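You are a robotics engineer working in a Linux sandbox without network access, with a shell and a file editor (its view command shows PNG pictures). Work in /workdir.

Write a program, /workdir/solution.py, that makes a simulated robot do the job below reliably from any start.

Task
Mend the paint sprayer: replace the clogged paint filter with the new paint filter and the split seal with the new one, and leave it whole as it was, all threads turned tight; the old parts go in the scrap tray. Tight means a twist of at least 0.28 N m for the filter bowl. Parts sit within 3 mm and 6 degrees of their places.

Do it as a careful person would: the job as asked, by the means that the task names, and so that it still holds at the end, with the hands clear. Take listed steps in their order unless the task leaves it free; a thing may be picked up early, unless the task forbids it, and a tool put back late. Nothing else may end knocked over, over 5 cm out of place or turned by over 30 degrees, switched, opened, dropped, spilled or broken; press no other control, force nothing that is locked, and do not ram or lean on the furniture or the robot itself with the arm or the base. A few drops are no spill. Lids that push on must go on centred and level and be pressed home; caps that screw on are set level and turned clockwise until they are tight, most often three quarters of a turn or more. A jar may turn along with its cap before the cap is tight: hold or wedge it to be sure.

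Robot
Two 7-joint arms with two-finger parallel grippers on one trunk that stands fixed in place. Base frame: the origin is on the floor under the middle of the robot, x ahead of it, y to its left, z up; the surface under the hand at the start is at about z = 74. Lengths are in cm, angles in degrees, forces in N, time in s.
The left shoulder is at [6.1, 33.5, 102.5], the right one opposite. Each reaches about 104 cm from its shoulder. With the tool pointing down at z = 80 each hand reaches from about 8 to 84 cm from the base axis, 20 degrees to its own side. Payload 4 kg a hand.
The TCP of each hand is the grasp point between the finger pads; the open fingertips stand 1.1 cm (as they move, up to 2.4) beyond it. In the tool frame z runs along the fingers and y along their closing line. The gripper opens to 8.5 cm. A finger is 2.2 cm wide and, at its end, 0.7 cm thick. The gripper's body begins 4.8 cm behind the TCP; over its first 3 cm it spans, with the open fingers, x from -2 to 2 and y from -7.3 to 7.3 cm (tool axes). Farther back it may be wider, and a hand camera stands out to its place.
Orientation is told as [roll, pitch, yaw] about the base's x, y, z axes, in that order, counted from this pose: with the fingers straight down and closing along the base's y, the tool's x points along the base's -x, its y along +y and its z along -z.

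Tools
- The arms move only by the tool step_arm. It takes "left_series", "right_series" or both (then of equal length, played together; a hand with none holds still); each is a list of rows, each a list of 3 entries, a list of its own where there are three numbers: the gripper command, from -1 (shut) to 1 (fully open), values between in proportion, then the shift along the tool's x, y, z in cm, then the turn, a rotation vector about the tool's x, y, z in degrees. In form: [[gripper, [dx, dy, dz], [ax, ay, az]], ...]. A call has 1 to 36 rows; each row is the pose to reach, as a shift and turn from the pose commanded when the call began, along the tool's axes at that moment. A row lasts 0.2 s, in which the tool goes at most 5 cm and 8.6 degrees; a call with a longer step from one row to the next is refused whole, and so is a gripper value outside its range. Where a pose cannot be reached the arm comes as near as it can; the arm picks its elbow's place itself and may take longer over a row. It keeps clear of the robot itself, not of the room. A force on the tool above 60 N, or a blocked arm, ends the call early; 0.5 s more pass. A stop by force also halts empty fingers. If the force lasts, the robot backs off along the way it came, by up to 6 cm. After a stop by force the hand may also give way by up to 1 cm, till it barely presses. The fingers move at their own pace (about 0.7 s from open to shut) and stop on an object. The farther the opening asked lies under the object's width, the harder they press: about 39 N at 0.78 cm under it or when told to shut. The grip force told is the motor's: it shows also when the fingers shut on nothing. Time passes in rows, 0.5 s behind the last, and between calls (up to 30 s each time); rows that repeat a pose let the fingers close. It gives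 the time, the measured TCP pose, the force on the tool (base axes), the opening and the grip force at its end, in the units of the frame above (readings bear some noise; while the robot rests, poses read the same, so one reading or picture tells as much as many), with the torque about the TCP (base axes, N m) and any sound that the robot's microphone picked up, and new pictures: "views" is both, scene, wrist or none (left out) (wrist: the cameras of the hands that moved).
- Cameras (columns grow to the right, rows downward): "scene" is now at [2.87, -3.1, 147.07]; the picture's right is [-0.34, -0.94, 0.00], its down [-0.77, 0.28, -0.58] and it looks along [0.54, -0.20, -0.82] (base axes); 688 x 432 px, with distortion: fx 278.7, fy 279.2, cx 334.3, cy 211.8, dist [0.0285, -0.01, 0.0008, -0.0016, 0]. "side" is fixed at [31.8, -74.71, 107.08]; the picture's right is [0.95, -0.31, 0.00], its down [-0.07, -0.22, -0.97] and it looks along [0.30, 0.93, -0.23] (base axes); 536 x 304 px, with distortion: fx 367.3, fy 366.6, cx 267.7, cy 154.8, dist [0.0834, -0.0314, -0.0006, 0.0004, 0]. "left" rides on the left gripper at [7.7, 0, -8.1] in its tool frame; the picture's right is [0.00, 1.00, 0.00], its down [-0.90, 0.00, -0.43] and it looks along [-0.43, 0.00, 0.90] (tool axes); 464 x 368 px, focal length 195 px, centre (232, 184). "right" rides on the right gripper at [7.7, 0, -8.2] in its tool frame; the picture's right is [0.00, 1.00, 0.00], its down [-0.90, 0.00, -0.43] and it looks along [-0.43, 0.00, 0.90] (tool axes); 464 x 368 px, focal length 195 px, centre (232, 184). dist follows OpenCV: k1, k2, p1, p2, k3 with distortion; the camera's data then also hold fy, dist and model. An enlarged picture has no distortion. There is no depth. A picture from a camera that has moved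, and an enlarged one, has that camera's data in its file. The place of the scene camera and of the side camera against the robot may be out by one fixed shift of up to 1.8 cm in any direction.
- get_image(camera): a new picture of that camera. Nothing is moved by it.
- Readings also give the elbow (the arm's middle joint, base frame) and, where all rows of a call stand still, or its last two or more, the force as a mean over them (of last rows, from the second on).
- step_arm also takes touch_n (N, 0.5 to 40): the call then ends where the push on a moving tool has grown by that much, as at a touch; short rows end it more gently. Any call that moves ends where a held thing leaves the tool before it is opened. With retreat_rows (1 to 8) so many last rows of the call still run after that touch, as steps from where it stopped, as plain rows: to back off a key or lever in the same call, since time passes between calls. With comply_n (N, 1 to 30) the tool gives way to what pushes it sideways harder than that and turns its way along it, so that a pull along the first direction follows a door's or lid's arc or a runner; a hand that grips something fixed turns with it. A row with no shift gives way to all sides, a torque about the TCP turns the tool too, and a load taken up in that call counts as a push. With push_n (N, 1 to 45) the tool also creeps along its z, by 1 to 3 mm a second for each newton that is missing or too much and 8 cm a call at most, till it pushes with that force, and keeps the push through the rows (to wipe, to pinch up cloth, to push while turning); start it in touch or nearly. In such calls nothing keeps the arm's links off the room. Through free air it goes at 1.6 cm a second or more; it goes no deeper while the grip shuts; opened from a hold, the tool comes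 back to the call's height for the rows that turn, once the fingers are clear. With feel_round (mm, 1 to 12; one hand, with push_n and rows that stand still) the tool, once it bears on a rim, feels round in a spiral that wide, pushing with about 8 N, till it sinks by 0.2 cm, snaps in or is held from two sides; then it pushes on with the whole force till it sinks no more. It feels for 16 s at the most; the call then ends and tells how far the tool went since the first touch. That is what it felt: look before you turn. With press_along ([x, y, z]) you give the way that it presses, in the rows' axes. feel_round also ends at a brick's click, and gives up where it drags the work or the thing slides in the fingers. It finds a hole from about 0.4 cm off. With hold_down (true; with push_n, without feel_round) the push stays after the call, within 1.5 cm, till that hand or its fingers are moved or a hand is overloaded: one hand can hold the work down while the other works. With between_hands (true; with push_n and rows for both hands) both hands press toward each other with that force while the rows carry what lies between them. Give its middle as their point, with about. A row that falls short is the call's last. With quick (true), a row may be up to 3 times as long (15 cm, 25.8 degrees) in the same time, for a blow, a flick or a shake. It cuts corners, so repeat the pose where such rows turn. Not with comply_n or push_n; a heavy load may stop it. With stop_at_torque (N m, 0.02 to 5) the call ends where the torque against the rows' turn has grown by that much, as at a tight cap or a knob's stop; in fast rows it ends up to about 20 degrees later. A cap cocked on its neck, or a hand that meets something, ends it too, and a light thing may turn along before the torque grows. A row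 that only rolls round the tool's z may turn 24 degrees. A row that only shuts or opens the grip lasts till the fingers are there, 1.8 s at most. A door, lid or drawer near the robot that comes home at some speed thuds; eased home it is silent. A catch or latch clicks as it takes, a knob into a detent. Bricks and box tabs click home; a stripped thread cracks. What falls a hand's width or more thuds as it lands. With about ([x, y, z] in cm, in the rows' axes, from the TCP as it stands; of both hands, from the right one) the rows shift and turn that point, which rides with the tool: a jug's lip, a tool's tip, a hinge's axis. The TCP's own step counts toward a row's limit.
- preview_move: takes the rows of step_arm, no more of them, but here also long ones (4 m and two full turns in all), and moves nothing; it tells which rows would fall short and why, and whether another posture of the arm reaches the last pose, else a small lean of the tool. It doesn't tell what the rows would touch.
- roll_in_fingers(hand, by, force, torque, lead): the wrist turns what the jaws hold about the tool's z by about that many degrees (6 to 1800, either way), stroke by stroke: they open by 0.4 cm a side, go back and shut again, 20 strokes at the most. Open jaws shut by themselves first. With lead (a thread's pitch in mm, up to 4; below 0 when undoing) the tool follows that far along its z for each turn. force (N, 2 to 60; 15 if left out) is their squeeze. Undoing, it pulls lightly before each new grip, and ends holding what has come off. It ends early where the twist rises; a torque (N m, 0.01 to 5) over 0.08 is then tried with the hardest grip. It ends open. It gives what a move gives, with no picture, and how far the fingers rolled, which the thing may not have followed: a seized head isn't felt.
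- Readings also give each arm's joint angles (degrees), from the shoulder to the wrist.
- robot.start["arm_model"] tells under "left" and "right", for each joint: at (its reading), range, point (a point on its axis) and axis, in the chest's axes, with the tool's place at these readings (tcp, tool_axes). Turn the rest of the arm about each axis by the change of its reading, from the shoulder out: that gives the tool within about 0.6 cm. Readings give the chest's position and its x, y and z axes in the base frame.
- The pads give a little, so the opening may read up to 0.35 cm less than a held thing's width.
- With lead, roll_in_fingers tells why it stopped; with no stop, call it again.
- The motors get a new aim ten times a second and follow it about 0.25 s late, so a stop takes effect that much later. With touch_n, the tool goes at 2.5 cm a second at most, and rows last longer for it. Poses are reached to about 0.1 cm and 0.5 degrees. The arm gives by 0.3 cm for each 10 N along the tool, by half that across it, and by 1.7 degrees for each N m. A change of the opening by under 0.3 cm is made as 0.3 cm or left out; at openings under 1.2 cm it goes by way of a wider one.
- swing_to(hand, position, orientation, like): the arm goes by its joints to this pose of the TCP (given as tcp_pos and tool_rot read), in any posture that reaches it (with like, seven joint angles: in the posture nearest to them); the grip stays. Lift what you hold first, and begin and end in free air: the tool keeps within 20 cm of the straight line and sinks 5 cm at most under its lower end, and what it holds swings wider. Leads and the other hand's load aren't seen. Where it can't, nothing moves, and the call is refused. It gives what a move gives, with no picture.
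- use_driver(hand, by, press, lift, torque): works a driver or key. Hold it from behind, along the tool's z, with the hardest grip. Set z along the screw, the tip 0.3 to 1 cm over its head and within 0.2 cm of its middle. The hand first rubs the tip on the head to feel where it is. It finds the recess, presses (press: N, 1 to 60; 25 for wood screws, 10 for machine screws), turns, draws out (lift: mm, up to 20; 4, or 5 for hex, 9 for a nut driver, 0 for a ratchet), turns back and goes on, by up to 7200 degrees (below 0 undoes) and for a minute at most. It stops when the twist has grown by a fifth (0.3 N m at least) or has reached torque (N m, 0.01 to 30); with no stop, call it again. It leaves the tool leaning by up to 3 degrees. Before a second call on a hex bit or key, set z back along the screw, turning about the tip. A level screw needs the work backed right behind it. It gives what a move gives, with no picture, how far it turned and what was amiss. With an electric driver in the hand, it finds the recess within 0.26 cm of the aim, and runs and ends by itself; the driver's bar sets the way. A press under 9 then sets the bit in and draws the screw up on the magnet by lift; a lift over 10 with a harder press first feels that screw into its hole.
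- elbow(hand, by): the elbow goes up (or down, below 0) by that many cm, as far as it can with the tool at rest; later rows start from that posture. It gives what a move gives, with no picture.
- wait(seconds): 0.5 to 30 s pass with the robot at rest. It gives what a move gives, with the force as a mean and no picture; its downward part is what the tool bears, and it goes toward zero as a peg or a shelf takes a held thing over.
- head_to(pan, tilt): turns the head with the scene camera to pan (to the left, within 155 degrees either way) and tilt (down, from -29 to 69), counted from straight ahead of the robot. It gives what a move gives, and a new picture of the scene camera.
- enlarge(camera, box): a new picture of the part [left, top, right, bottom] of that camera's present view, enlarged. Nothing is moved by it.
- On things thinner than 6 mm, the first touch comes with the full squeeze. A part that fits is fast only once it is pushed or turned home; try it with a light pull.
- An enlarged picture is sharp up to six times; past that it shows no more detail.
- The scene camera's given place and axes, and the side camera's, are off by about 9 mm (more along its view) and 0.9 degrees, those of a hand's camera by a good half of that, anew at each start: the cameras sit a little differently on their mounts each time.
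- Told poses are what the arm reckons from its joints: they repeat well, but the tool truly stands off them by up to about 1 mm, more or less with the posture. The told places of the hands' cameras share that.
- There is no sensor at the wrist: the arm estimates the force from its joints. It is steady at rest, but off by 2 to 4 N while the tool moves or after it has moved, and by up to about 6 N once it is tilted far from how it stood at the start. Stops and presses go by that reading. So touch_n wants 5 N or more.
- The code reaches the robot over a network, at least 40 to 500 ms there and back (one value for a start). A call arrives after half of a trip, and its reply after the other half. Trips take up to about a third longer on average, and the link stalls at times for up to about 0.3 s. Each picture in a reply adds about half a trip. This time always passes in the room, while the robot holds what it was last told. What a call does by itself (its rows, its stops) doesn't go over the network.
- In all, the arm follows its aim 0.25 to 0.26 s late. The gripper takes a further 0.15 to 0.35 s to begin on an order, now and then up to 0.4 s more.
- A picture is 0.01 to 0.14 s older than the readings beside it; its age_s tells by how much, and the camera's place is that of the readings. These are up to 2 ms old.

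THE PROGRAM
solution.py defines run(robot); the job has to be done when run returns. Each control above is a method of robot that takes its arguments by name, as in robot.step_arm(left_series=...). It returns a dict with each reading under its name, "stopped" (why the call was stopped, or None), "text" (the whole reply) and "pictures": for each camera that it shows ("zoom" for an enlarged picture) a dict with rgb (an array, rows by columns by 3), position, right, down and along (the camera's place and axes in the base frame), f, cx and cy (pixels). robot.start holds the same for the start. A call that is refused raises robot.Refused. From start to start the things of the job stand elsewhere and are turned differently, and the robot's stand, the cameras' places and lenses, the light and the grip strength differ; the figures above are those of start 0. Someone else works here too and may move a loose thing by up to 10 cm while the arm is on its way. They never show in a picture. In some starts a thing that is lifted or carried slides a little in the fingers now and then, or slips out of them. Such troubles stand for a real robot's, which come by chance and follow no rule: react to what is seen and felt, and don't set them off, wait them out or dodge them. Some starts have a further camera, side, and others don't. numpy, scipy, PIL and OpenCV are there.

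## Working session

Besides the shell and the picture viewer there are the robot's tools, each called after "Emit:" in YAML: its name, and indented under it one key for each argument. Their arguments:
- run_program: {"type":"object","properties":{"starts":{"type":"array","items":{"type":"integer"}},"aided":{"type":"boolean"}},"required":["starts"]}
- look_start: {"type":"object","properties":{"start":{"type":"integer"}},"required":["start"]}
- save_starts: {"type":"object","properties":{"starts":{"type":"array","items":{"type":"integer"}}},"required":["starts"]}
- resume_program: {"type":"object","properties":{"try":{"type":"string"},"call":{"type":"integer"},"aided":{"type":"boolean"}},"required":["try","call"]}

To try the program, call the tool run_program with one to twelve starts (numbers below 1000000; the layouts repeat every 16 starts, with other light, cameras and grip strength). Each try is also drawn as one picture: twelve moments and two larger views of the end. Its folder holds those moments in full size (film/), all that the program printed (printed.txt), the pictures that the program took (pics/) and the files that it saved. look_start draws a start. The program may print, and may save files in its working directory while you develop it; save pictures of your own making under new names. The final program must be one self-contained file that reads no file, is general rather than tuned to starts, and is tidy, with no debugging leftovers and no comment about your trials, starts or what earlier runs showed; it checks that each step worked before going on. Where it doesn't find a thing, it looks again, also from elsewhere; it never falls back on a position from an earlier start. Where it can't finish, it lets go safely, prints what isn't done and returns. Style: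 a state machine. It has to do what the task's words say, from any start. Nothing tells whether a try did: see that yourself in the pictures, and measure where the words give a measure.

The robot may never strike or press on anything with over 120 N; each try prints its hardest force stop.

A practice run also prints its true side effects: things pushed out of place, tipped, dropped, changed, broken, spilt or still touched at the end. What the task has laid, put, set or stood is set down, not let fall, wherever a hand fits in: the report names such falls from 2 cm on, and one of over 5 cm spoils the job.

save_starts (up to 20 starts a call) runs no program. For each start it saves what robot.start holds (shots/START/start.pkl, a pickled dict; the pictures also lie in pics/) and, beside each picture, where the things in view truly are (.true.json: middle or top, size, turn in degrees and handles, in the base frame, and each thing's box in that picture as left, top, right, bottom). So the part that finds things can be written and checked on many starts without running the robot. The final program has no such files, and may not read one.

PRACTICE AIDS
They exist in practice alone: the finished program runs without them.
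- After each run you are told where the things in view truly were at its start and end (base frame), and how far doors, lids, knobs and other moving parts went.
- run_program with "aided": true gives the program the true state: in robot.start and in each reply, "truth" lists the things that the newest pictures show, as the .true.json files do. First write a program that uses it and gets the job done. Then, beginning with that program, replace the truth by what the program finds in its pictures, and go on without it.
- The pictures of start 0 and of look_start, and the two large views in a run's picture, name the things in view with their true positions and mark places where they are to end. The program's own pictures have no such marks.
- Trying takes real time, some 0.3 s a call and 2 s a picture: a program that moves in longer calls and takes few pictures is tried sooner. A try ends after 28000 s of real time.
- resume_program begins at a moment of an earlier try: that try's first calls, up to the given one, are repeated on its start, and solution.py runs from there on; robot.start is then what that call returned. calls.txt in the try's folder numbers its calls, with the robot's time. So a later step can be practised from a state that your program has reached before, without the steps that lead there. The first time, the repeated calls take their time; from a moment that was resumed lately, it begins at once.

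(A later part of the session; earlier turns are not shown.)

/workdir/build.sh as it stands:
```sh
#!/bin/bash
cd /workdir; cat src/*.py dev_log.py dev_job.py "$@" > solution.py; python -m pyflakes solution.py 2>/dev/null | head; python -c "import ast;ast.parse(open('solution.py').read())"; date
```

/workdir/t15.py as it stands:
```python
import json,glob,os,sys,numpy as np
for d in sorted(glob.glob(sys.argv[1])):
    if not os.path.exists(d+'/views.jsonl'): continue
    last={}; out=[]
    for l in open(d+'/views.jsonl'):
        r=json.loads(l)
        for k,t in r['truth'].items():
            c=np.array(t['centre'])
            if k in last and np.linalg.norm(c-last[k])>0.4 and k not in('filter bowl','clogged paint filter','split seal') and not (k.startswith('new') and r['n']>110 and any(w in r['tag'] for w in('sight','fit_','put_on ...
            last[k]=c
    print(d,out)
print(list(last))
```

```bash
cd /workdir && sed -n 1,30p runs/030_start132/log.txt | cut -c1-220; for d in runs/030_start*; do echo $d $(grep -c . $d/log.txt) $(grep -h "see old filter\|see old seal" $d/log.txt | awk '{for(i=1;i<=NF;i++) if($i=="truth") printf "%s ", $(i-2)}'); done
```

```text
[  2    2.2   0.4] STATE survey
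[  6    9.6   0.7] STATE calibrate
[ 18   32.2   1.7] mount left [-0.09 -0.07 -0.71  0.14  0.11 -0.29] [66.37 -7.52 76.68] 6 0.012
[ 19   39.0   1.9] UNWIND [63.5, 30.6, 122.1, 97.6, -26.2, 99.0, -166.9] [-24.4, -3.5, -9.2, 96.2, -0.7, 87.0, 150.2]
[ 20   39.0   1.9] PRINT calibrate: it found no way there; nothing moved
[ 20   39.0   1.9] STATE recover
[ 22   42.0   1.9] UNWIND [63.5, 30.6, 122.0, 97.5, -26.2, 99.0, -166.9] [-24.4, -3.5, -9.2, 96.2, -0.7, 87.0, 150.2]
[ 23   59.0   1.9] STATE decide
[ 23   59.0   1.9] STATE survey
[ 25   60.4   2.2] STATE calibrate
[ 37   82.9   3.2] mount left [-0.06 -0.06 -0.72  0.15  0.08 -0.38] [66.37 -7.53 76.66] 6 0.007
[ 38   89.7   3.4] UNWIND [62.5, 31.8, 122.6, 98.0, -27.0, 99.4, -165.3] [-24.4, -3.5, -9.2, 96.2, -0.7, 87.0, 150.2]
[ 51  130.0   4.2] mount right [-0.43  0.01 -0.17  0.21 -0.13 -0.29] [66.4  -7.62 76.71] 6 0.028
[ 51  130.0   4.2] STATE chart
[ 57  144.9   4.9] bowl share 0.8 [58.95  4.98 89.98]
[ 67  163.2   6.7] see new filter [71.83  1.13 75.84] [-0.01  1.   -0.01] 1.0 3 truth ([72.0, 1.2, 75.2], 90)
[ 67  163.2   7.7] see new filter [71.59  1.18 75.65] [-0.02 -1.    0.04] 1.0 4 truth ([72.0, 1.2, 75.2], 90)
[ 67  163.2   8.8] see new filter [71.73  1.08 75.49] [-0.02  1.    0.04] 0.89 4 truth ([72.0, 1.2, 75.2], 90)
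[ 67  163.2   9.9] see new filter [71.91  1.16 75.18] [ 0.   -1.    0.09] 0.98 4 truth ([72.0, 1.2, 75.2], 90)
[ 67  163.2   9.9] STATE decide
[ 67  163.2   9.9] STATE find_part
[ 69  171.3  10.8] see new filter [71.86  1.13 75.51] [-0.01  1.   -0.02] 0.94 3 truth ([72.0, 1.2, 75.2], 90)
[ 71  175.4  12.1] see new filter [71.67  1.15 75.45] [-0.    1.   -0.02] 0.84 4 truth ([72.0, 1.2, 75.2], 90)
[ 71  175.4  12.1] STATE decide
[ 71  175.4  12.1] STATE take_off_bowl
[ 73  179.5  13.0] GRIP bowl left slant 0 at [58.95  4.98 89.43] lean [0. 0.] hd 120 posture [10.8 70.1 25.1 10.4] risk 0.0 part [58.95  4.98 84.6 ] truth ([59.0, 5.0, 84.6], 0)
[ 76  185.7  13.1] see bowl [58.87  4.95 84.5 ] [ 0. -0.  1.] 0.76 1 truth ([59.0, 5.0, 84.6], 0)
[ 82  257.7  13.1] roll_in_fingers {'hand': 'left', 'by': -1480.0, 'force': 30, 'lead': -2} -> ['fingers rolled: -750.0', 'strokes: 5']
[ 83  331.2  13.2] roll_in_fingers {'hand': 'left', 'by': -730.0, 'force': 30, 'lead': -2} -> ['fingers rolled: -720.0', 'strokes: 5']
[ 88  340.5  14.3] see bowl [58.89  5.   95.05] [0. 0. 1.] 0.78 1 truth ([59.0, 5.0, 95.1], 0)
runs/030_start114 81 0.84 1.0 1.02 1.0 0.94 1.0 0.96
runs/030_start115 159 0.75 1.0 0.92 0.99 0.94
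runs/030_start120 85 0.77 1.0 0.92 1.0 0.94 1.0 0.85
runs/030_start124 157 0.73 1.0 0.87 1.0 0.86
runs/030_start125 152 0.78 1.0 0.89 1.0 0.75
runs/030_start126 85 0.76 1.0 0.94 1.0 0.91 1.0 0.89
runs/030_start127 80 0.76 1.0 0.83 1.0 0.96 1.0 0.91
runs/030_start128 148 0.75 1.0 0.84 0.99 0.79
runs/030_start129 90 0.73 0.98 0.94 0.97 0.77 0.98 0.64
runs/030_start132 164 0.74 1.0 0.97 1.0 0.92
runs/030_start134 156 0.78 0.99 0.91 0.99 0.48 0.79 0.96
runs/030_start135 157 0.87 1.0 1.1 1.0 0.85
```

```bash
cd /workdir && python t15.py 'runs/030_*' | tail -20; ./build.sh
```

```text
runs/030_start114 []
runs/030_start115 []
runs/030_start120 []
runs/030_start124 []
runs/030_start125 []
runs/030_start126 []
runs/030_start127 []
runs/030_start128 []
runs/030_start129 []
runs/030_start132 []
runs/030_start134 []
runs/030_start135 []
['new seal', 'new paint filter', 'filter bowl', 'scrap tray', 'tub of joint compound', 'countertop sample', 'leaflet', 'door sample', 'clogged paint filter', 'split seal']
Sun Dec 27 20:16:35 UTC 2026
```

Emit:
run_program:
  starts: [136,137,138,139,140,141,142,143,144,145,146,147]

```text
start 136: the program ran to its end; ended at 690 s after 215 calls; force stops 0; side effects: none; picture: runs/031_start136/film.png
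truly, at the start (base frame, cm): new seal middle [66.5, -7.5, 76.6], turned -180.0 degrees; new paint filter middle [75.9, -10.2, 78.8], turned -151.0 degrees; filter bowl middle [59.0, 5.0, 84.6], turned -90.0 degrees; scrap tray top [53.9, -11.3, 74.4], turned -109.0 degrees; tub of joint compound middle [52.0, -57.0, 93.5], turned -76.0 degrees; scrap tray middle [53.9, -11.3, 75.5], turned -109.0 degrees
truly, at the end (base frame, cm): new seal middle [59.0, 5.0, 81.0], turned -179.0 degrees; new paint filter middle [59.0, 5.0, 84.4], turned -151.0 degrees; filter bowl middle [59.0, 5.0, 84.6], turned -95.0 degrees; clogged paint filter middle [56.0, -10.4, 75.6], turned 71.0 degrees; split seal middle [53.0, -14.2, 74.6], turned -60.0 degrees; scrap tray top [53.9, -11.3, 74.4], turned -109.0 degrees; tub of joint compound middle [52.0, -57.0, 93.5], turned -76.0 degrees; countertop sample middle [55.0, 39.5, 74.9], turned 3.0 degrees; brown mailer right front ear middle [49.7, 57.8, 74.1], turned to -0.0 degrees (shut 90.0, open 0.0)
truly, parts that move: brown mailer right front ear turns from 90 (shut) to 0 (open) degrees: -0 at the start, -0 to -0 on the way, -0 at the end; brown mailer right inner wall turns from 90 (shut) to 0 (open) degrees: 0 at the start, 0 to 0 on the way, 0 at the end; brown mailer right wall top turns from 90 (shut) to 0 (open) degrees: 0 at the start, 0 to 0 on the way, 0 at the end; brown mailer right back ear turns from 90 (shut) to 0 (open) degrees: 0 at the start, 0 to 0 on the way, 0 at the end; brown mailer right outer wall turns from 90 (shut) to 0 (open) degrees: 0 at the start, 0 to 0 on the way, 0 at the end; brown mailer right lid wing turns from 90 (shut) to 0 (open) degrees: 0 at the start, 0 to 0 on the way, 0 at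 the end; brown mailer back wall turns from 90 (shut) to 0 (open) degrees: -0 at the start, -0 to -0 on the way, -0 at the end; brown mailer lid turns from 90 (shut) to 0 (open) degrees: -0 at the start, -0 to -0 on the way, -0 at the end
The sprayer is mended.

start 137: the program ran to its end; ended at 725 s after 215 calls; force stops 0; side effects: none; picture: runs/031_start137/film.png
truly, at the start (base frame, cm): new seal middle [66.5, -7.5, 76.6], turned -180.0 degrees; new paint filter middle [77.9, -10.7, 77.6], turned 134.0 degrees; filter bowl middle [59.0, 5.0, 84.6], turned -90.0 degrees; scrap tray top [50.5, -16.1, 74.4], turned -90.0 degrees; scrap tray middle [50.5, -16.1, 75.5], turned -90.0 degrees; tub of joint compound middle [52.0, -57.0, 93.5], turned -76.0 degrees; countertop sample middle [55.0, 39.5, 74.9], turned 3.0 degrees
truly, at the end (base frame, cm): new seal middle [59.1, 5.0, 81.0], turned -178.0 degrees; new paint filter middle [59.0, 5.0, 84.4], turned 150.0 degrees; filter bowl middle [59.0, 5.0, 84.6], turned 108.0 degrees; clogged paint filter middle [52.2, -17.8, 75.6], turned 180.0 degrees; split seal middle [47.5, -16.2, 74.6], turned -60.0 degrees; scrap tray top [50.5, -16.1, 74.4], turned -90.0 degrees; tub of joint compound middle [52.0, -57.0, 93.5], turned -76.0 degrees; countertop sample middle [55.0, 39.5, 74.9], turned 3.0 degrees; brown mailer right front ear middle [49.7, 57.8, 74.1], turned to -0.0 degrees (shut 90.0, open 0.0)
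truly, parts that move: brown mailer right front ear turns from 90 (shut) to 0 (open) degrees: -0 at the start, -0 to -0 on the way, -0 at the end; brown mailer right inner wall turns from 90 (shut) to 0 (open) degrees: 0 at the start, 0 to 0 on the way, 0 at the end; brown mailer right wall top turns from 90 (shut) to 0 (open) degrees: 0 at the start, 0 to 0 on the way, 0 at the end
The sprayer is mended.

start 138: the program ran to its end; ended at 653 s after 208 calls; force stops 0; side effects: none; picture: runs/031_start138/film.png
truly, at the start (base frame, cm): new seal middle [66.5, -7.5, 76.6], turned -180.0 degrees; new paint filter middle [75.4, 2.0, 77.6], turned 89.0 degrees; filter bowl middle [59.0, 5.0, 84.6], turned -90.0 degrees; scrap tray top [51.6, -17.0, 74.4], turned -93.0 degrees; scrap tray middle [51.6, -17.0, 75.5], turned -93.0 degrees; tub of joint compound middle [52.0, -57.0, 93.5], turned -76.0 degrees
truly, at the end (base frame, cm): new seal middle [59.0, 5.0, 81.0], turned 165.0 degrees; new paint filter middle [59.0, 5.0, 84.4], turned 88.0 degrees; filter bowl middle [59.0, 5.0, 84.6], turned -87.0 degrees; clogged paint filter middle [53.1, -18.8, 75.6], turned -3.0 degrees; split seal middle [48.6, -17.0, 74.6], turned -90.0 degrees; scrap tray top [51.6, -17.0, 74.4], turned -93.0 degrees; tub of joint compound middle [52.0, -57.0, 93.5], turned -76.0 degrees; countertop sample middle [55.0, 39.5, 74.9], turned 3.0 degrees; brown mailer right front ear middle [49.7, 57.8, 74.1], turned to -0.0 degrees (shut 90.0, open 0.0)
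truly, parts that move: brown mailer right front ear turns from 90 (shut) to 0 (open) degrees: -0 at the start, -0 to -0 on the way, -0 at the end; brown mailer right inner wall turns from 90 (shut) to 0 (open) degrees: 0 at the start, 0 to 0 on the way, 0 at the end; brown mailer right wall top turns from 90 (shut) to 0 (open) degrees: 0 at the start, 0 to 0 on the way, 0 at the end; brown mailer right outer wall turns from 90 (shut) to 0 (open) degrees: 0 at the start, 0 to 0 on the way, 0 at the end; brown mailer right back ear turns from 90 (shut) to 0 (open) degrees: 0 at the start, 0 to 0 on the way, 0 at the end; brown mailer right lid wing turns from 90 (shut) to 0 (open) degrees: 0 at the start, 0 to 0 on the way, 0 at the end; brown mailer front wall turns from 90 (shut) to 0 (open) degrees: 0 at the start, 0 to 0 on the way, 0 at the end
The sprayer is mended.

start 139: the program ran to its end; ended at 484 s after 213 calls; force stops 0; side effects: none; picture: runs/031_start139/film.png
truly, at the start (base frame, cm): new seal middle [66.5, -2.5, 76.6], turned 180.0 degrees; new paint filter middle [70.9, 2.5, 77.6], turned -135.0 degrees; filter bowl middle [59.0, 10.0, 84.6], turned -90.0 degrees; scrap tray top [54.3, -2.3, 74.4], turned -112.0 degrees; scrap tray middle [54.3, -2.3, 75.5], turned -112.0 degrees; countertop sample middle [55.0, 44.5, 74.9], turned 3.0 degrees; door sample middle [70.0, 44.5, 74.9], turned -4.0 degrees
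truly, at the end (base frame, cm): new seal middle [66.5, -2.5, 76.6], turned 180.0 degrees; new paint filter middle [70.9, 2.5, 77.6], turned -135.0 degrees; filter bowl middle [52.7, 33.8, 79.4], turned -102.0 degrees; clogged paint filter middle [55.9, -2.3, 75.6], turned -112.0 degrees; split seal middle [48.7, 27.5, 74.2], turned 75.0 degrees; scrap tray top [54.3, -2.3, 74.4], turned -112.0 degrees; tub of joint compound middle [52.0, -52.0, 93.5], turned -76.0 degrees; cup of water middle [51.0, -72.0, 93.5], turned -86.0 degrees; countertop sample middle [55.0, 44.5, 74.9], turned 3.0 degrees
truly, parts that move: brown mailer right inner wall turns from 90 (shut) to 0 (open) degrees: 0 at the start, 0 to 0 on the way, 0 at the end; brown mailer right wall top turns from 90 (shut) to 0 (open) degrees: 0 at the start, 0 to 0 on the way, 0 at the end; brown mailer right outer wall turns from 90 (shut) to 0 (open) degrees: 0 at the start, 0 to 0 on the way, 0 at the end; brown mailer right front ear turns from 90 (shut) to 0 (open) degrees: -0 at the start, -0 to -0 on the way, -0 at the end; brown mailer right back ear turns from 90 (shut) to 0 (open) degrees: 0 at the start, 0 to 0 on the way, 0 at the end; brown mailer right lid wing turns from 90 (shut) to 0 (open) degrees: 0 at the start, 0 to 0 on the way, 0 at the end; brown mailer front wall turns from 90 (shut) to 0 (open) degrees: 0 at the start, 0 to 0 on the way, 0 at the end
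scrap_seal: the left hand was stopped: the way is out of reach
recover: the hand cannot bring the old seal to its place
recover: the hand cannot bring the old seal to its place
recover: the hand cannot bring the old seal to its place
recover: the hand cannot bring the old seal to its place
recover: the hand cannot bring the old seal to its place
recover: the hand cannot bring the old seal to its place
recover: the hand cannot bring the old seal to its place
recover: the hand cannot bring the old seal to its place
recover: the hand cannot bring the old seal to its place
recover: the hand cannot bring the old seal to its place
recover: the hand cannot bring the old seal to its place
recover: the hand cannot bring the old seal to its place
recover: the hand cannot bring the old seal to its place
recover: the hand cannot bring the old seal to its place
recover: the hand cannot bring the old seal to its place
recover: the hand cannot bring the old seal to its place
recover: the hand cannot bring the old seal to its place
recover: the hand cannot bring the old seal to its place
recover: the hand cannot bring the old seal to its place
recover: the hand cannot bring the old seal to its place
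Not done: the split seal is not in the tray; the new seal is not fitted; the new filter is not fitted; the bowl is not on; the bowl is not tight.

start 140: the program ran to its end; ended at 663 s after 222 calls; force stops 0; side effects: none; picture: runs/031_start140/film.png
truly, at the start (base frame, cm): new seal middle [66.5, -12.5, 76.6], turned -180.0 degrees; new paint filter middle [66.0, 4.1, 77.6], turned -125.0 degrees; filter bowl middle [59.0, 0.0, 84.6], turned -90.0 degrees; scrap tray top [52.1, -20.4, 74.4], turned -78.0 degrees; scrap tray middle [52.1, -20.4, 75.5], turned -78.0 degrees
truly, at the end (base frame, cm): new seal middle [59.0, 0.0, 81.0], turned -165.0 degrees; new paint filter middle [59.0, 0.0, 84.4], turned -104.0 degrees; filter bowl middle [59.0, 0.0, 84.6], turned -88.0 degrees; clogged paint filter middle [53.9, -21.7, 75.6], turned -167.0 degrees; split seal middle [49.2, -21.2, 74.6], turned -150.0 degrees; scrap tray top [52.1, -20.4, 74.4], turned -78.0 degrees; tub of joint compound middle [52.0, -62.0, 93.5], turned -76.0 degrees; brown mailer right front ear middle [49.7, 52.8, 74.1], turned to -0.0 degrees (shut 90.0, open 0.0); countertop sample middle [55.0, 34.5, 74.9], turned 3.0 degrees
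truly, parts that move: brown mailer right front ear turns from 90 (shut) to 0 (open) degrees: -0 at the start, -0 to -0 on the way, -0 at the end; brown mailer right inner wall turns from 90 (shut) to 0 (open) degrees: 0 at the start, 0 to 0 on the way, 0 at the end; brown mailer right wall top turns from 90 (shut) to 0 (open) degrees: 0 at the start, 0 to 0 on the way, 0 at the end; brown mailer right outer wall turns from 90 (shut) to 0 (open) degrees: 0 at the start, 0 to 0 on the way, 0 at the end; brown mailer right back ear turns from 90 (shut) to 0 (open) degrees: 0 at the start, 0 to 0 on the way, 0 at the end; brown mailer right lid wing turns from 90 (shut) to 0 (open) degrees: 0 at the start, 0 to 0 on the way, 0 at the end; brown mailer front wall turns from 90 (shut) to 0 (open) degrees: 0 at the start, 0 to 0 on the way, 0 at the end
The sprayer is mended.

start 141: the program ran to its end; ended at 371 s after 103 calls; force stops 0; side effects: sprayer bowl on the floor; picture: runs/031_start141/film.png
truly, at the start (base frame, cm): new seal middle [71.5, -2.5, 76.6], turned 180.0 degrees; new paint filter middle [71.7, -11.1, 77.6], turned 119.0 degrees; filter bowl middle [64.0, 10.0, 84.6], turned -90.0 degrees; scrap tray top [58.0, -11.3, 74.4], turned -110.0 degrees
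truly, at the end (base frame, cm): new seal middle [71.5, -2.5, 76.6], turned 180.0 degrees; new paint filter middle [71.7, -11.1, 77.6], turned 119.0 degrees; filter bowl middle [36.5, 37.3, 2.6], turned -150.0 degrees; clogged paint filter middle [64.0, 10.0, 84.4], turned -90.0 degrees; split seal middle [64.0, 10.0, 81.0], turned -90.0 degrees; scrap tray top [58.0, -11.3, 74.4], turned -110.0 degrees; tub of joint compound middle [57.0, -52.0, 93.5], turned -76.0 degrees; cup of water middle [56.0, -72.0, 93.5], turned -86.0 degrees
truly, parts that move: brown mailer right inner wall turns from 90 (shut) to 0 (open) degrees: 0 at the start, 0 to 0 on the way, 0 at the end; brown mailer right wall top turns from 90 (shut) to 0 (open) degrees: 0 at the start, 0 to 0 on the way, 0 at the end; brown mailer right front ear turns from 90 (shut) to 0 (open) degrees: -0 at the start, -0 to -0 on the way, -0 at the end; brown mailer right outer wall turns from 90 (shut) to 0 (open) degrees: 0 at the start, 0 to 0 on the way, 0 at the end; brown mailer right back ear turns from 90 (shut) to 0 (open) degrees: 0 at the start, 0 to 0 on the way, 0 at the end; brown mailer right lid wing turns from 90 (shut) to 0 (open) degrees: 0 at the start, 0 to 0 on the way, 0 at the end
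take_off_bowl: the left hand was stopped: stopped in row 14 (left hand): the held thing left the tool; the commanded pose is now the measured one
The bowl does not show anywhere.
Not done: the clogged filter is not in the tray; the split seal is not in the tray; the new seal is not fitted; the new filter is not fitted; the bowl is not on; the bowl is not tight.

start 142: the program ran to its end; ended at 654 s after 215 calls; force stops 0; side effects: none; picture: runs/031_start142/film.png
truly, at the start (base frame, cm): new seal middle [66.5, -7.5, 76.6], turned -180.0 degrees; new paint filter middle [67.7, -15.0, 77.6], turned -88.0 degrees; filter bowl middle [59.0, 5.0, 84.6], turned -90.0 degrees; scrap tray top [54.4, -8.5, 74.4], turned -105.0 degrees; countertop sample middle [55.0, 39.5, 74.9], turned 3.0 degrees
truly, at the end (base frame, cm): new seal middle [59.0, 5.0, 81.0], turned -165.0 degrees; new paint filter middle [59.0, 5.0, 84.4], turned -58.0 degrees; filter bowl middle [59.0, 5.0, 84.6], turned -100.0 degrees; clogged paint filter middle [56.1, -8.0, 75.6], turned -106.0 degrees; split seal middle [53.4, -11.3, 74.6], turned -150.0 degrees; scrap tray top [54.4, -8.5, 74.4], turned -105.0 degrees; tub of joint compound middle [52.0, -57.0, 93.5], turned -76.0 degrees; countertop sample middle [55.0, 39.5, 74.9], turned 3.0 degrees; brown mailer right front ear middle [49.7, 57.8, 74.1], turned to -0.0 degrees (shut 90.0, open 0.0)
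truly, parts that move: brown mailer right front ear turns from 90 (shut) to 0 (open) degrees: -0 at the start, -0 to -0 on the way, -0 at the end; brown mailer right inner wall turns from 90 (shut) to 0 (open) degrees: 0 at the start, 0 to 0 on the way, 0 at the end; brown mailer right wall top turns from 90 (shut) to 0 (open) degrees: 0 at the start, 0 to 0 on the way, 0 at the end; brown mailer right outer wall turns from 90 (shut) to 0 (open) degrees: 0 at the start, 0 to 0 on the way, 0 at the end; brown mailer right back ear turns from 90 (shut) to 0 (open) degrees: 0 at the start, 0 to 0 on the way, 0 at the end; brown mailer right lid wing turns from 90 (shut) to 0 (open) degrees: 0 at the start, 0 to 0 on the way, 0 at the end; brown mailer front wall turns from 90 (shut) to 0 (open) degrees: 0 at the start, 0 to 0 on the way, 0 at the end
The sprayer is mended.

start 143: the program ran to its end; ended at 652 s after 211 calls; force stops 0; side effects: none; picture: runs/031_start143/film.png
truly, at the start (base frame, cm): new seal middle [66.5, -7.5, 76.6], turned 180.0 degrees; new paint filter middle [72.9, -15.9, 77.6], turned 67.0 degrees; filter bowl middle [59.0, 5.0, 84.6], turned -90.0 degrees; scrap tray top [54.8, -17.9, 74.4], turned -101.0 degrees; scrap tray middle [54.8, -17.9, 75.5], turned -101.0 degrees; tub of joint compound middle [52.0, -57.0, 93.5], turned -76.0 degrees; countertop sample middle [55.0, 39.5, 74.9], turned 3.0 degrees
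truly, at the end (base frame, cm): new seal middle [59.0, 5.0, 81.0], turned 175.0 degrees; new paint filter middle [59.0, 5.0, 84.4], turned 81.0 degrees; filter bowl middle [59.0, 5.0, 84.6], turned -97.0 degrees; clogged paint filter middle [55.4, -19.8, 75.6], turned -11.0 degrees; split seal middle [51.8, -17.6, 74.6], turned -75.0 degrees; scrap tray top [54.8, -17.9, 74.4], turned -101.0 degrees; tub of joint compound middle [52.0, -57.0, 93.5], turned -76.0 degrees; countertop sample middle [55.0, 39.5, 74.9], turned 3.0 degrees; brown mailer right front ear middle [49.8, 57.7, 74.1], turned to -0.0 degrees (shut 90.0, open 0.0)
truly, parts that move: brown mailer right front ear turns from 90 (shut) to 0 (open) degrees: -0 at the start, -0 to -0 on the way, -0 at the end; brown mailer right inner wall turns from 90 (shut) to 0 (open) degrees: 0 at the start, 0 to 0 on the way, 0 at the end; brown mailer right wall top turns from 90 (shut) to 0 (open) degrees: 0 at the start, 0 to 0 on the way, 0 at the end; brown mailer right outer wall turns from 90 (shut) to 0 (open) degrees: 0 at the start, 0 to 0 on the way, 0 at the end; brown mailer right back ear turns from 90 (shut) to 0 (open) degrees: 0 at the start, 0 to 0 on the way, 0 at the end; brown mailer right lid wing turns from 90 (shut) to 0 (open) degrees: 0 at the start, 0 to 0 on the way, 0 at the end; brown mailer front wall turns from 90 (shut) to 0 (open) degrees: 0 at the start, 0 to 0 on the way, 0 at the end
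The sprayer is mended.

start 144: the program ran to its end; ended at 661 s after 210 calls; force stops 0; side effects: none; picture: runs/031_start144/film.png
truly, at the start (base frame, cm): new seal middle [66.5, -7.5, 76.6], turned 180.0 degrees; new paint filter middle [60.7, -2.3, 77.6], turned 95.0 degrees; filter bowl middle [59.0, 5.0, 84.6], turned -90.0 degrees; scrap tray top [50.8, -17.5, 74.4], turned -93.0 degrees; countertop sample middle [55.0, 39.5, 74.9], turned 3.0 degrees; scrap tray middle [50.8, -17.5, 75.5], turned -93.0 degrees
truly, at the end (base frame, cm): new seal middle [59.1, 5.0, 81.0], turned -138.0 degrees; new paint filter middle [59.0, 5.0, 84.4], turned 125.0 degrees; filter bowl middle [59.0, 5.0, 84.6], turned 179.0 degrees; clogged paint filter middle [52.8, -16.3, 75.6], turned -5.0 degrees; split seal middle [47.7, -17.4, 74.6], turned -90.0 degrees; scrap tray top [50.8, -17.5, 74.4], turned -93.0 degrees; tub of joint compound middle [52.0, -57.0, 93.5], turned -76.0 degrees; countertop sample middle [55.0, 39.5, 74.9], turned 3.0 degrees; brown mailer right front ear middle [49.8, 57.7, 74.1], turned to -0.0 degrees (shut 90.0, open 0.0)
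truly, parts that move: brown mailer right front ear turns from 90 (shut) to 0 (open) degrees: -0 at the start, -0 to -0 on the way, -0 at the end; brown mailer right inner wall turns from 90 (shut) to 0 (open) degrees: 0 at the start, 0 to 0 on the way, 0 at the end; brown mailer right wall top turns from 90 (shut) to 0 (open) degrees: 0 at the start, 0 to 0 on the way, 0 at the end; brown mailer right outer wall turns from 90 (shut) to 0 (open) degrees: 0 at the start, 0 to 0 on the way, 0 at the end; brown mailer right back ear turns from 90 (shut) to 0 (open) degrees: 0 at the start, 0 to 0 on the way, 0 at the end; brown mailer right lid wing turns from 90 (shut) to 0 (open) degrees: 0 at the start, 0 to 0 on the way, 0 at the end; brown mailer front wall turns from 90 (shut) to 0 (open) degrees: 0 at the start, 0 to 0 on the way, 0 at the end
The sprayer is mended.

start 145: the program ran to its end; ended at 674 s after 226 calls; force stops 0; side effects: none; picture: runs/031_start145/film.png
truly, at the start (base frame, cm): new seal middle [66.5, -7.5, 76.6], turned 180.0 degrees; new paint filter middle [65.7, 1.5, 77.6], turned -12.0 degrees; filter bowl middle [59.0, 5.0, 84.6], turned -90.0 degrees; scrap tray top [51.6, -6.8, 74.4], turned -175.0 degrees; scrap tray middle [51.6, -6.8, 75.5], turned -175.0 degrees; countertop sample middle [55.0, 39.5, 74.9], turned 3.0 degrees; tub of joint compound middle [52.0, -57.0, 93.5], turned -76.0 degrees
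truly, at the end (base frame, cm): new seal middle [59.0, 5.0, 81.0], turned -148.0 degrees; new paint filter middle [59.0, 4.9, 84.4], turned 21.0 degrees; filter bowl middle [59.0, 5.0, 84.6], turned -146.0 degrees; clogged paint filter middle [49.8, -8.8, 75.6], turned -174.0 degrees; split seal middle [54.5, -6.6, 74.6], turned 150.0 degrees; scrap tray top [51.6, -6.8, 74.4], turned -175.0 degrees; tub of joint compound middle [52.0, -57.0, 93.5], turned -76.0 degrees; countertop sample middle [55.0, 39.5, 74.9], turned 3.0 degrees; brown mailer right front ear middle [49.8, 57.7, 74.1], turned to -0.0 degrees (shut 90.0, open 0.0)
truly, parts that move: brown mailer right front ear turns from 90 (shut) to 0 (open) degrees: -0 at the start, -0 to -0 on the way, -0 at the end; brown mailer right inner wall turns from 90 (shut) to 0 (open) degrees: 0 at the start, 0 to 0 on the way, 0 at the end; brown mailer right wall top turns from 90 (shut) to 0 (open) degrees: 0 at the start, 0 to 0 on the way, 0 at the end; brown mailer right outer wall turns from 90 (shut) to 0 (open) degrees: 0 at the start, 0 to 0 on the way, 0 at the end; brown mailer right back ear turns from 90 (shut) to 0 (open) degrees: 0 at the start, 0 to 0 on the way, 0 at the end; brown mailer right lid wing turns from 90 (shut) to 0 (open) degrees: 0 at the start, 0 to 0 on the way, 0 at the end; brown mailer front wall turns from 90 (shut) to 0 (open) degrees: 0 at the start, 0 to 0 on the way, 0 at the end
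The sprayer is mended.

start 146: the program ran to its end; ended at 714 s after 227 calls; force stops 0; side effects: none; picture: runs/031_start146/film.png
truly, at the start (base frame, cm): new seal middle [66.5, -2.5, 76.6], turned -180.0 degrees; new paint filter middle [75.7, -11.0, 77.6], turned -57.0 degrees; filter bowl middle [59.0, 10.0, 84.6], turned -90.0 degrees; scrap tray top [71.1, 11.4, 74.4], turned 90.0 degrees
truly, at the end (base frame, cm): new seal middle [59.0, 10.0, 81.0], turned 166.0 degrees; new paint filter middle [59.0, 10.0, 84.4], turned -28.0 degrees; filter bowl middle [59.0, 10.0, 84.6], turned -145.0 degrees; clogged paint filter middle [69.5, 13.0, 75.6], turned 180.0 degrees; split seal middle [73.9, 10.3, 74.6], turned 1.0 degrees; scrap tray top [71.1, 11.4, 74.4], turned 90.0 degrees; tub of joint compound middle [52.0, -52.0, 93.5], turned -76.0 degrees; cup of water middle [51.0, -72.0, 93.5], turned -86.0 degrees; countertop sample middle [55.0, 44.5, 74.9], turned 3.0 degrees
truly, parts that move: brown mailer right inner wall turns from 90 (shut) to 0 (open) degrees: 0 at the start, 0 to 0 on the way, 0 at the end; brown mailer right wall top turns from 90 (shut) to 0 (open) degrees: 0 at the start, 0 to 0 on the way, 0 at the end; brown mailer right outer wall turns from 90 (shut) to 0 (open) degrees: 0 at the start, 0 to 0 on the way, 0 at the end; brown mailer right back ear turns from 90 (shut) to 0 (open) degrees: 0 at the start, 0 to 0 on the way, 0 at the end; brown mailer right front ear turns from 90 (shut) to 0 (open) degrees: -0 at the start, -0 to -0 on the way, -0 at the end; brown mailer right lid wing turns from 90 (shut) to 0 (open) degrees: 0 at the start, 0 to 0 on the way, 0 at the end
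The sprayer is mended.

start 147: the program ran to its end; ended at 209 s after 122 calls; force stops 0; side effects: none; picture: runs/031_start147/film.png
truly, at the start (base frame, cm): new seal middle [66.5, -12.5, 76.6], turned 180.0 degrees; new paint filter middle [75.6, -0.6, 77.6], turned 28.0 degrees; filter bowl middle [59.0, 0.0, 84.6], turned -90.0 degrees; scrap tray top [61.3, -25.3, 74.4], turned -122.0 degrees
truly, at the end (base frame, cm): new seal middle [66.5, -12.5, 76.6], turned 180.0 degrees; new paint filter middle [75.6, -0.6, 77.6], turned 28.0 degrees; filter bowl middle [59.0, 0.0, 84.6], turned -90.0 degrees; scrap tray top [61.3, -25.3, 74.4], turned -122.0 degrees; tub of joint compound middle [52.0, -62.0, 93.5], turned -76.0 degrees; brown mailer right front ear middle [49.8, 52.7, 74.1], turned to -0.0 degrees (shut 90.0, open 0.0); countertop sample middle [55.0, 34.5, 74.9], turned 3.0 degrees
truly, parts that move: brown mailer right front ear turns from 90 (shut) to 0 (open) degrees: -0 at the start, -0 to -0 on the way, -0 at the end; brown mailer right inner wall turns from 90 (shut) to 0 (open) degrees: 0 at the start, 0 to 0 on the way, 0 at the end; brown mailer right wall top turns from 90 (shut) to 0 (open) degrees: 0 at the start, 0 to 0 on the way, 0 at the end
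calibrate: the right hand was stopped: the way is out of reach
chart: the right hand was stopped: the way is out of reach
calibrate: the right hand was stopped: the way is out of reach
calibrate: the right hand was stopped: the way is out of reach
Not done: the sprayer and its parts were not found.
```

```bash
cd /workdir && cut -c1-330 runs/031_start147/log.txt | head -40; echo; cut -c1-300 runs/031_start139/log.txt | sed -n 28,60p; echo; cut -c1-300 runs/031_start141/log.txt | sed -n 14,50p
```

```text
[  2    2.1   0.3] STATE survey
[  6   10.1   0.6] STATE calibrate
[ 18   26.6   1.5] mount left [-0.2  -0.1  -0.87  0.36 -0.27  0.31] [ 66.68 -12.57  76.66] 6 0.022
[ 27   44.4   2.0] step_arm {'views': 'none'} -> ['right hand out of reach, approached as far as the arm can: row 3 (row 3: joint 1 at its end (1 is at the shoulder); short by 0.4 cm and 1.0 degrees)']
[ 27   44.4   2.0] PRINT calibrate: the right hand was stopped: the way is out of reach
[ 27   44.4   2.0] STATE recover
[ 30   49.8   2.0] STATE decide
[ 30   49.8   2.0] STATE survey
[ 32   50.9   2.3] STATE calibrate
[ 37   60.5   2.6] POSTURE left [57.33  0.62 96.62] [74.5, 48.6, 61.0, 74.2, -19.9, 62.1, 6.6] [ 14.  69. -34.  40.]
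[ 44   68.4   3.2] mount left [-0.18 -0.11 -0.88  0.31 -0.31  0.3 ] [ 66.65 -12.58  76.74] 6 0.03
[ 51   84.5   3.6] POSTURE right [ 69.88 -10.11  98.87] [160.6, -59.6, 95.1, 76.6, 72.3, 67.5, 61.1] [ 15.  42. -98.   6.]
[ 53   88.5   3.7] POSTURE right [ 50.43 -12.24  96.98] [141.9, -52.3, 95.3, 97.8, 35.1, 58.9, -18.8] [ 24.  55. -30.  22.]
[ 58   93.5   4.2] mount right [-0.17 -0.53 -0.76  0.33 -0.1   0.06] [ 66.55 -12.56  76.77] 6 0.018
[ 58   93.5   4.2] STATE chart
[ 63  104.4   4.8] bowl share 0.74 [59.12  0.03 90.07]
[ 68  118.0   5.2] step_arm {'views': 'none'} -> ['right hand out of reach, approached as far as the arm can: row 5 (row 5: joint 1 at its end (1 is at the shoulder); short by 0.7 cm and 2.0 degrees)']
[ 68  118.0   5.2] PRINT chart: the right hand was stopped: the way is out of reach
[ 68  118.0   5.2] STATE recover
[ 72  126.8   5.2] STATE decide
[ 72  126.8   5.2] STATE survey
[ 74  127.9   5.5] STATE calibrate
[ 79  137.5   5.8] POSTURE left [57.51  0.26 96.08] [78.0, 55.3, 74.0, 74.1, -33.3, 65.8, 15.3] [ 14.  68. -34.  40.]
[ 81  140.6   5.9] POSTURE left [55.7  -8.96 95.38] [69.8, 62.3, 77.5, 51.1, -50.3, 89.1, -49.0] [  6.  80. -84.  24.]
[ 86  145.4   6.4] mount left [-0.2  -0.1  -0.87  0.29 -0.28  0.3 ] [ 66.62 -12.58  76.72] 6 0.038
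[ 91  159.1   6.7] step_arm {'views': 'none'} -> ['right hand out of reach, approached as far as the arm can: row 5 (row 5: joint 1 at its end (1 is at the shoulder); short by 1.0 cm and 8.0 degrees)']
[ 91  159.1   6.7] PRINT calibrate: the right hand was stopped: the way is out of reach
[ 91  159.1   6.7] STATE recover
[ 94  164.5   6.7] STATE decide
[ 94  164.5   6.7] STATE survey
[ 96  165.6   7.0] STATE calibrate
[101  175.2   7.3] POSTURE left [57.5   0.46 96.13] [78.4, 55.7, 75.1, 74.4, -34.0, 65.9, 15.7] [ 14.  68. -35.  40.]
[108  183.1   7.9] mount left [-0.22 -0.19 -0.89  0.1  -0.27  0.29] [ 66.62 -12.56  76.75] 6 0.031
[117  201.5   8.4] step_arm {'views': 'none'} -> ['right hand out of reach, approached as far as the arm can: row 4 (row 4: joint 1 at its end (1 is at the shoulder); short by 2.3 cm and 6.0 degrees)']
[117  201.5   8.4] PRINT calibrate: the right hand was stopped: the way is out of reach
[117  201.5   8.4] STATE recover
[120  206.9   8.4] STATE decide
[120  206.9   8.4] STATE give_up
[122  208.9   8.4] PRINT Not done: the sprayer and its parts were not found.

[ 82  284.7   9.6] UNWIND [-3.4, -3.7, 10.3, 96.3, 0.5, 87.5, 113.8] [83.5, -26.8, 63.9, 97.8, 24.0, 94.3, 79.4]
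[ 85  293.9   9.7] see old filter [58.99  9.87 84.4 ] [0. 0. 1.] 0.75 1 truth None
[ 96  312.0   9.8] POSTURE right [52.63 -0.35 81.47] [82.7, 55.9, 42.1, 99.3, 23.8, 26.6, 78.3] [ 24.  57. -42.  75.]
[ 96  312.0   9.8] HOVER old filter [56.2  -1.82 75.58] [-0.93  0.38  0.  ] lean [-17. -42.] hd -22 posture [ 24.3  55.3 -36.3  79.6] risk 12.2 open 2.32
[ 97  312.0   9.9] tray 0.63 0.34
[100  321.2  10.2] POSTURE right [52.58 -0.56 81.51] [82.9, 56.2, 42.4, 99.1, 22.9, 27.3, 79.2] [ 24.  57. -43.  75.]
[100  321.2  10.2] HOVER old filter [56.12 -1.88 75.58] [-0.92  0.39  0.  ] lean [-17. -41.] hd -23 posture [ 24.2  55.6 -36.4  79. ] risk 12.2 open 2.32
[106  330.8  10.2] LOWER gap 0.09 F [ 0.6 -0.8  2.9] open 2.32
[110  338.8  10.8] see old filter [55.95 -2.43 76.03] [-0.92  0.38 -0.02] 1.0 2 truth None
[110  338.8  10.8] STATE decide
[110  338.8  10.8] STATE scrap_seal
[110  338.8  12.5] GRIP old seal left slant 0 at [59.05  9.93 82.71] lean [0. 0.] hd 75 posture [15.1 57.5 73.3 11.9] risk 2.2 part [59.05  9.93 81.04] truth None
[114  349.7  12.6] see old seal [58.99  9.88 81.04] [0. 0. 1.] 1.05 1 truth None
[124  364.1  12.8] step_arm {'views': 'none'} -> ['left hand out of reach, approached as far as the arm can: row 4 (row 4: joint 1 at its end (1 is at the shoulder); short by 1.7 cm and 2.0 degrees)']
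[124  364.1  12.8] PRINT scrap_seal: the left hand was stopped: the way is out of reach
[124  364.1  12.8] STATE recover
[127  370.4  12.9] POSTURE left [ 50.51  25.65 109.16] [134.5, -46.8, 82.4, 79.3, 37.5, 93.4, -13.0] [16. 83. 25.  6.]
[128  370.4  13.3] PRINT recover: the hand cannot bring the old seal to its place
[128  370.4  13.3] STATE recover
[132  377.6  13.7] PRINT recover: the hand cannot bring the old seal to its place
[132  377.6  13.7] STATE recover
[136  382.2  14.1] PRINT recover: the hand cannot bring the old seal to its place
[136  382.2  14.1] STATE recover
[140  386.4  14.5] PRINT recover: the hand cannot bring the old seal to its place
[140  386.4  14.5] STATE recover
[144  390.5  14.9] PRINT recover: the hand cannot bring the old seal to its place
[144  390.5  14.9] STATE recover
[148  394.7  15.3] PRINT recover: the hand cannot bring the old seal to its place
[148  394.7  15.3] STATE recover
[152  398.9  15.7] PRINT recover: the hand cannot bring the old seal to its place
[152  398.9  15.7] STATE recover
[156  403.0  16.1] PRINT recover: the hand cannot bring the old seal to its place
[156  403.0  16.1] STATE recover

[ 51  104.1   6.1] STATE decide
[ 51  104.1   6.1] STATE take_off_bowl
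[ 54  112.3   6.8] GRIP bowl left slant 0 at [64.09  9.95 89.43] lean [0. 0.] hd 90 posture [ 8.1 74.6 62.6 10.2] risk 0.0 part [64.09  9.95 84.6 ] truth None
[ 57  118.9   6.9] see bowl [64.03  9.96 84.65] [ 0. -0.  1.] 0.73 1 truth None
[ 63  193.2   6.9] roll_in_fingers {'hand': 'left', 'by': -1480.0, 'force': 30, 'lead': -2} -> ['fingers rolled: -780.0', 'strokes: 5']
[ 64  267.2   6.9] roll_in_fingers {'hand': 'left', 'by': -700.0, 'force': 30, 'lead': -2} -> ['fingers rolled: -700.0', 'strokes: 5']
[ 69  276.9   8.0] see bowl [64.02  9.88 95.15] [0. 0. 1.] 0.8 1 truth None
[ 69  276.9   8.1] sight bowl [-0.03 -0.11  4.96] [-0.    0.01 -1.  ] neck [63.83 10.11 74.  ] 0.3
[ 70  282.4   8.4] step_arm {'views': 'none'} -> ['heard: thud', 'stopped in row 14 (left hand): the held thing left the tool; the commanded pose is now the measured one']
[ 70  282.4   8.4] PRINT take_off_bowl: the left hand was stopped: stopped in row 14 (left hand): the held thing left the tool; the commanded pose is now the measured one
[ 70  282.4   8.4] STATE recover
[ 71  283.7   8.4] step_arm {'views': 'none'} -> ['heard: thud']
[ 74  294.5   8.4] UNWIND [-12.6, -3.4, 1.3, 96.2, 0.3, 87.3, 114.0] [-96.4, 19.8, -106.4, 95.0, 19.0, 90.6, 89.5]
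[ 76  301.6   8.4] STATE decide
[ 76  301.6   8.4] STATE find_part
[ 82  313.8  10.6] see bowl [63.93  9.94 83.88] [-0.    0.04  1.  ] 0.45 2 truth None
[ 84  318.2  12.5] see bowl [63.3   9.32 84.59] [ 0. -0.  1.] 0.44 2 truth None
[ 86  322.9  14.5] see bowl [64.48 10.71 84.89] [0.1  0.01 1.  ] 0.59 2 truth None
[ 88  327.5  17.3] see bowl [64.    9.73 85.22] [0.04 0.04 1.  ] 0.41 3 truth None
[ 90  334.3  20.1] see bowl [64.41 10.84 84.57] [0.11 0.12 0.99] 0.3 3 truth None
[ 92  340.0  22.0] see bowl [63.54  9.06 85.05] [-0.03  0.01  1.  ] 0.43 2 truth None
[ 95  351.8  24.1] see bowl [63.77  9.57 85.08] [-0.11  0.02  0.99] 0.46 2 truth None
[100  364.0  24.3] PRINT The bowl does not show anywhere.
[100  364.0  24.3] STATE decide
[100  364.0  24.3] STATE give_up
[103  370.5  24.3] PRINT Not done: the clogged filter is not in the tray; the split seal is not in the tray; the new seal is not fitted; the new filter is not fitted; the bowl is not on; the bowl is not tight.
```

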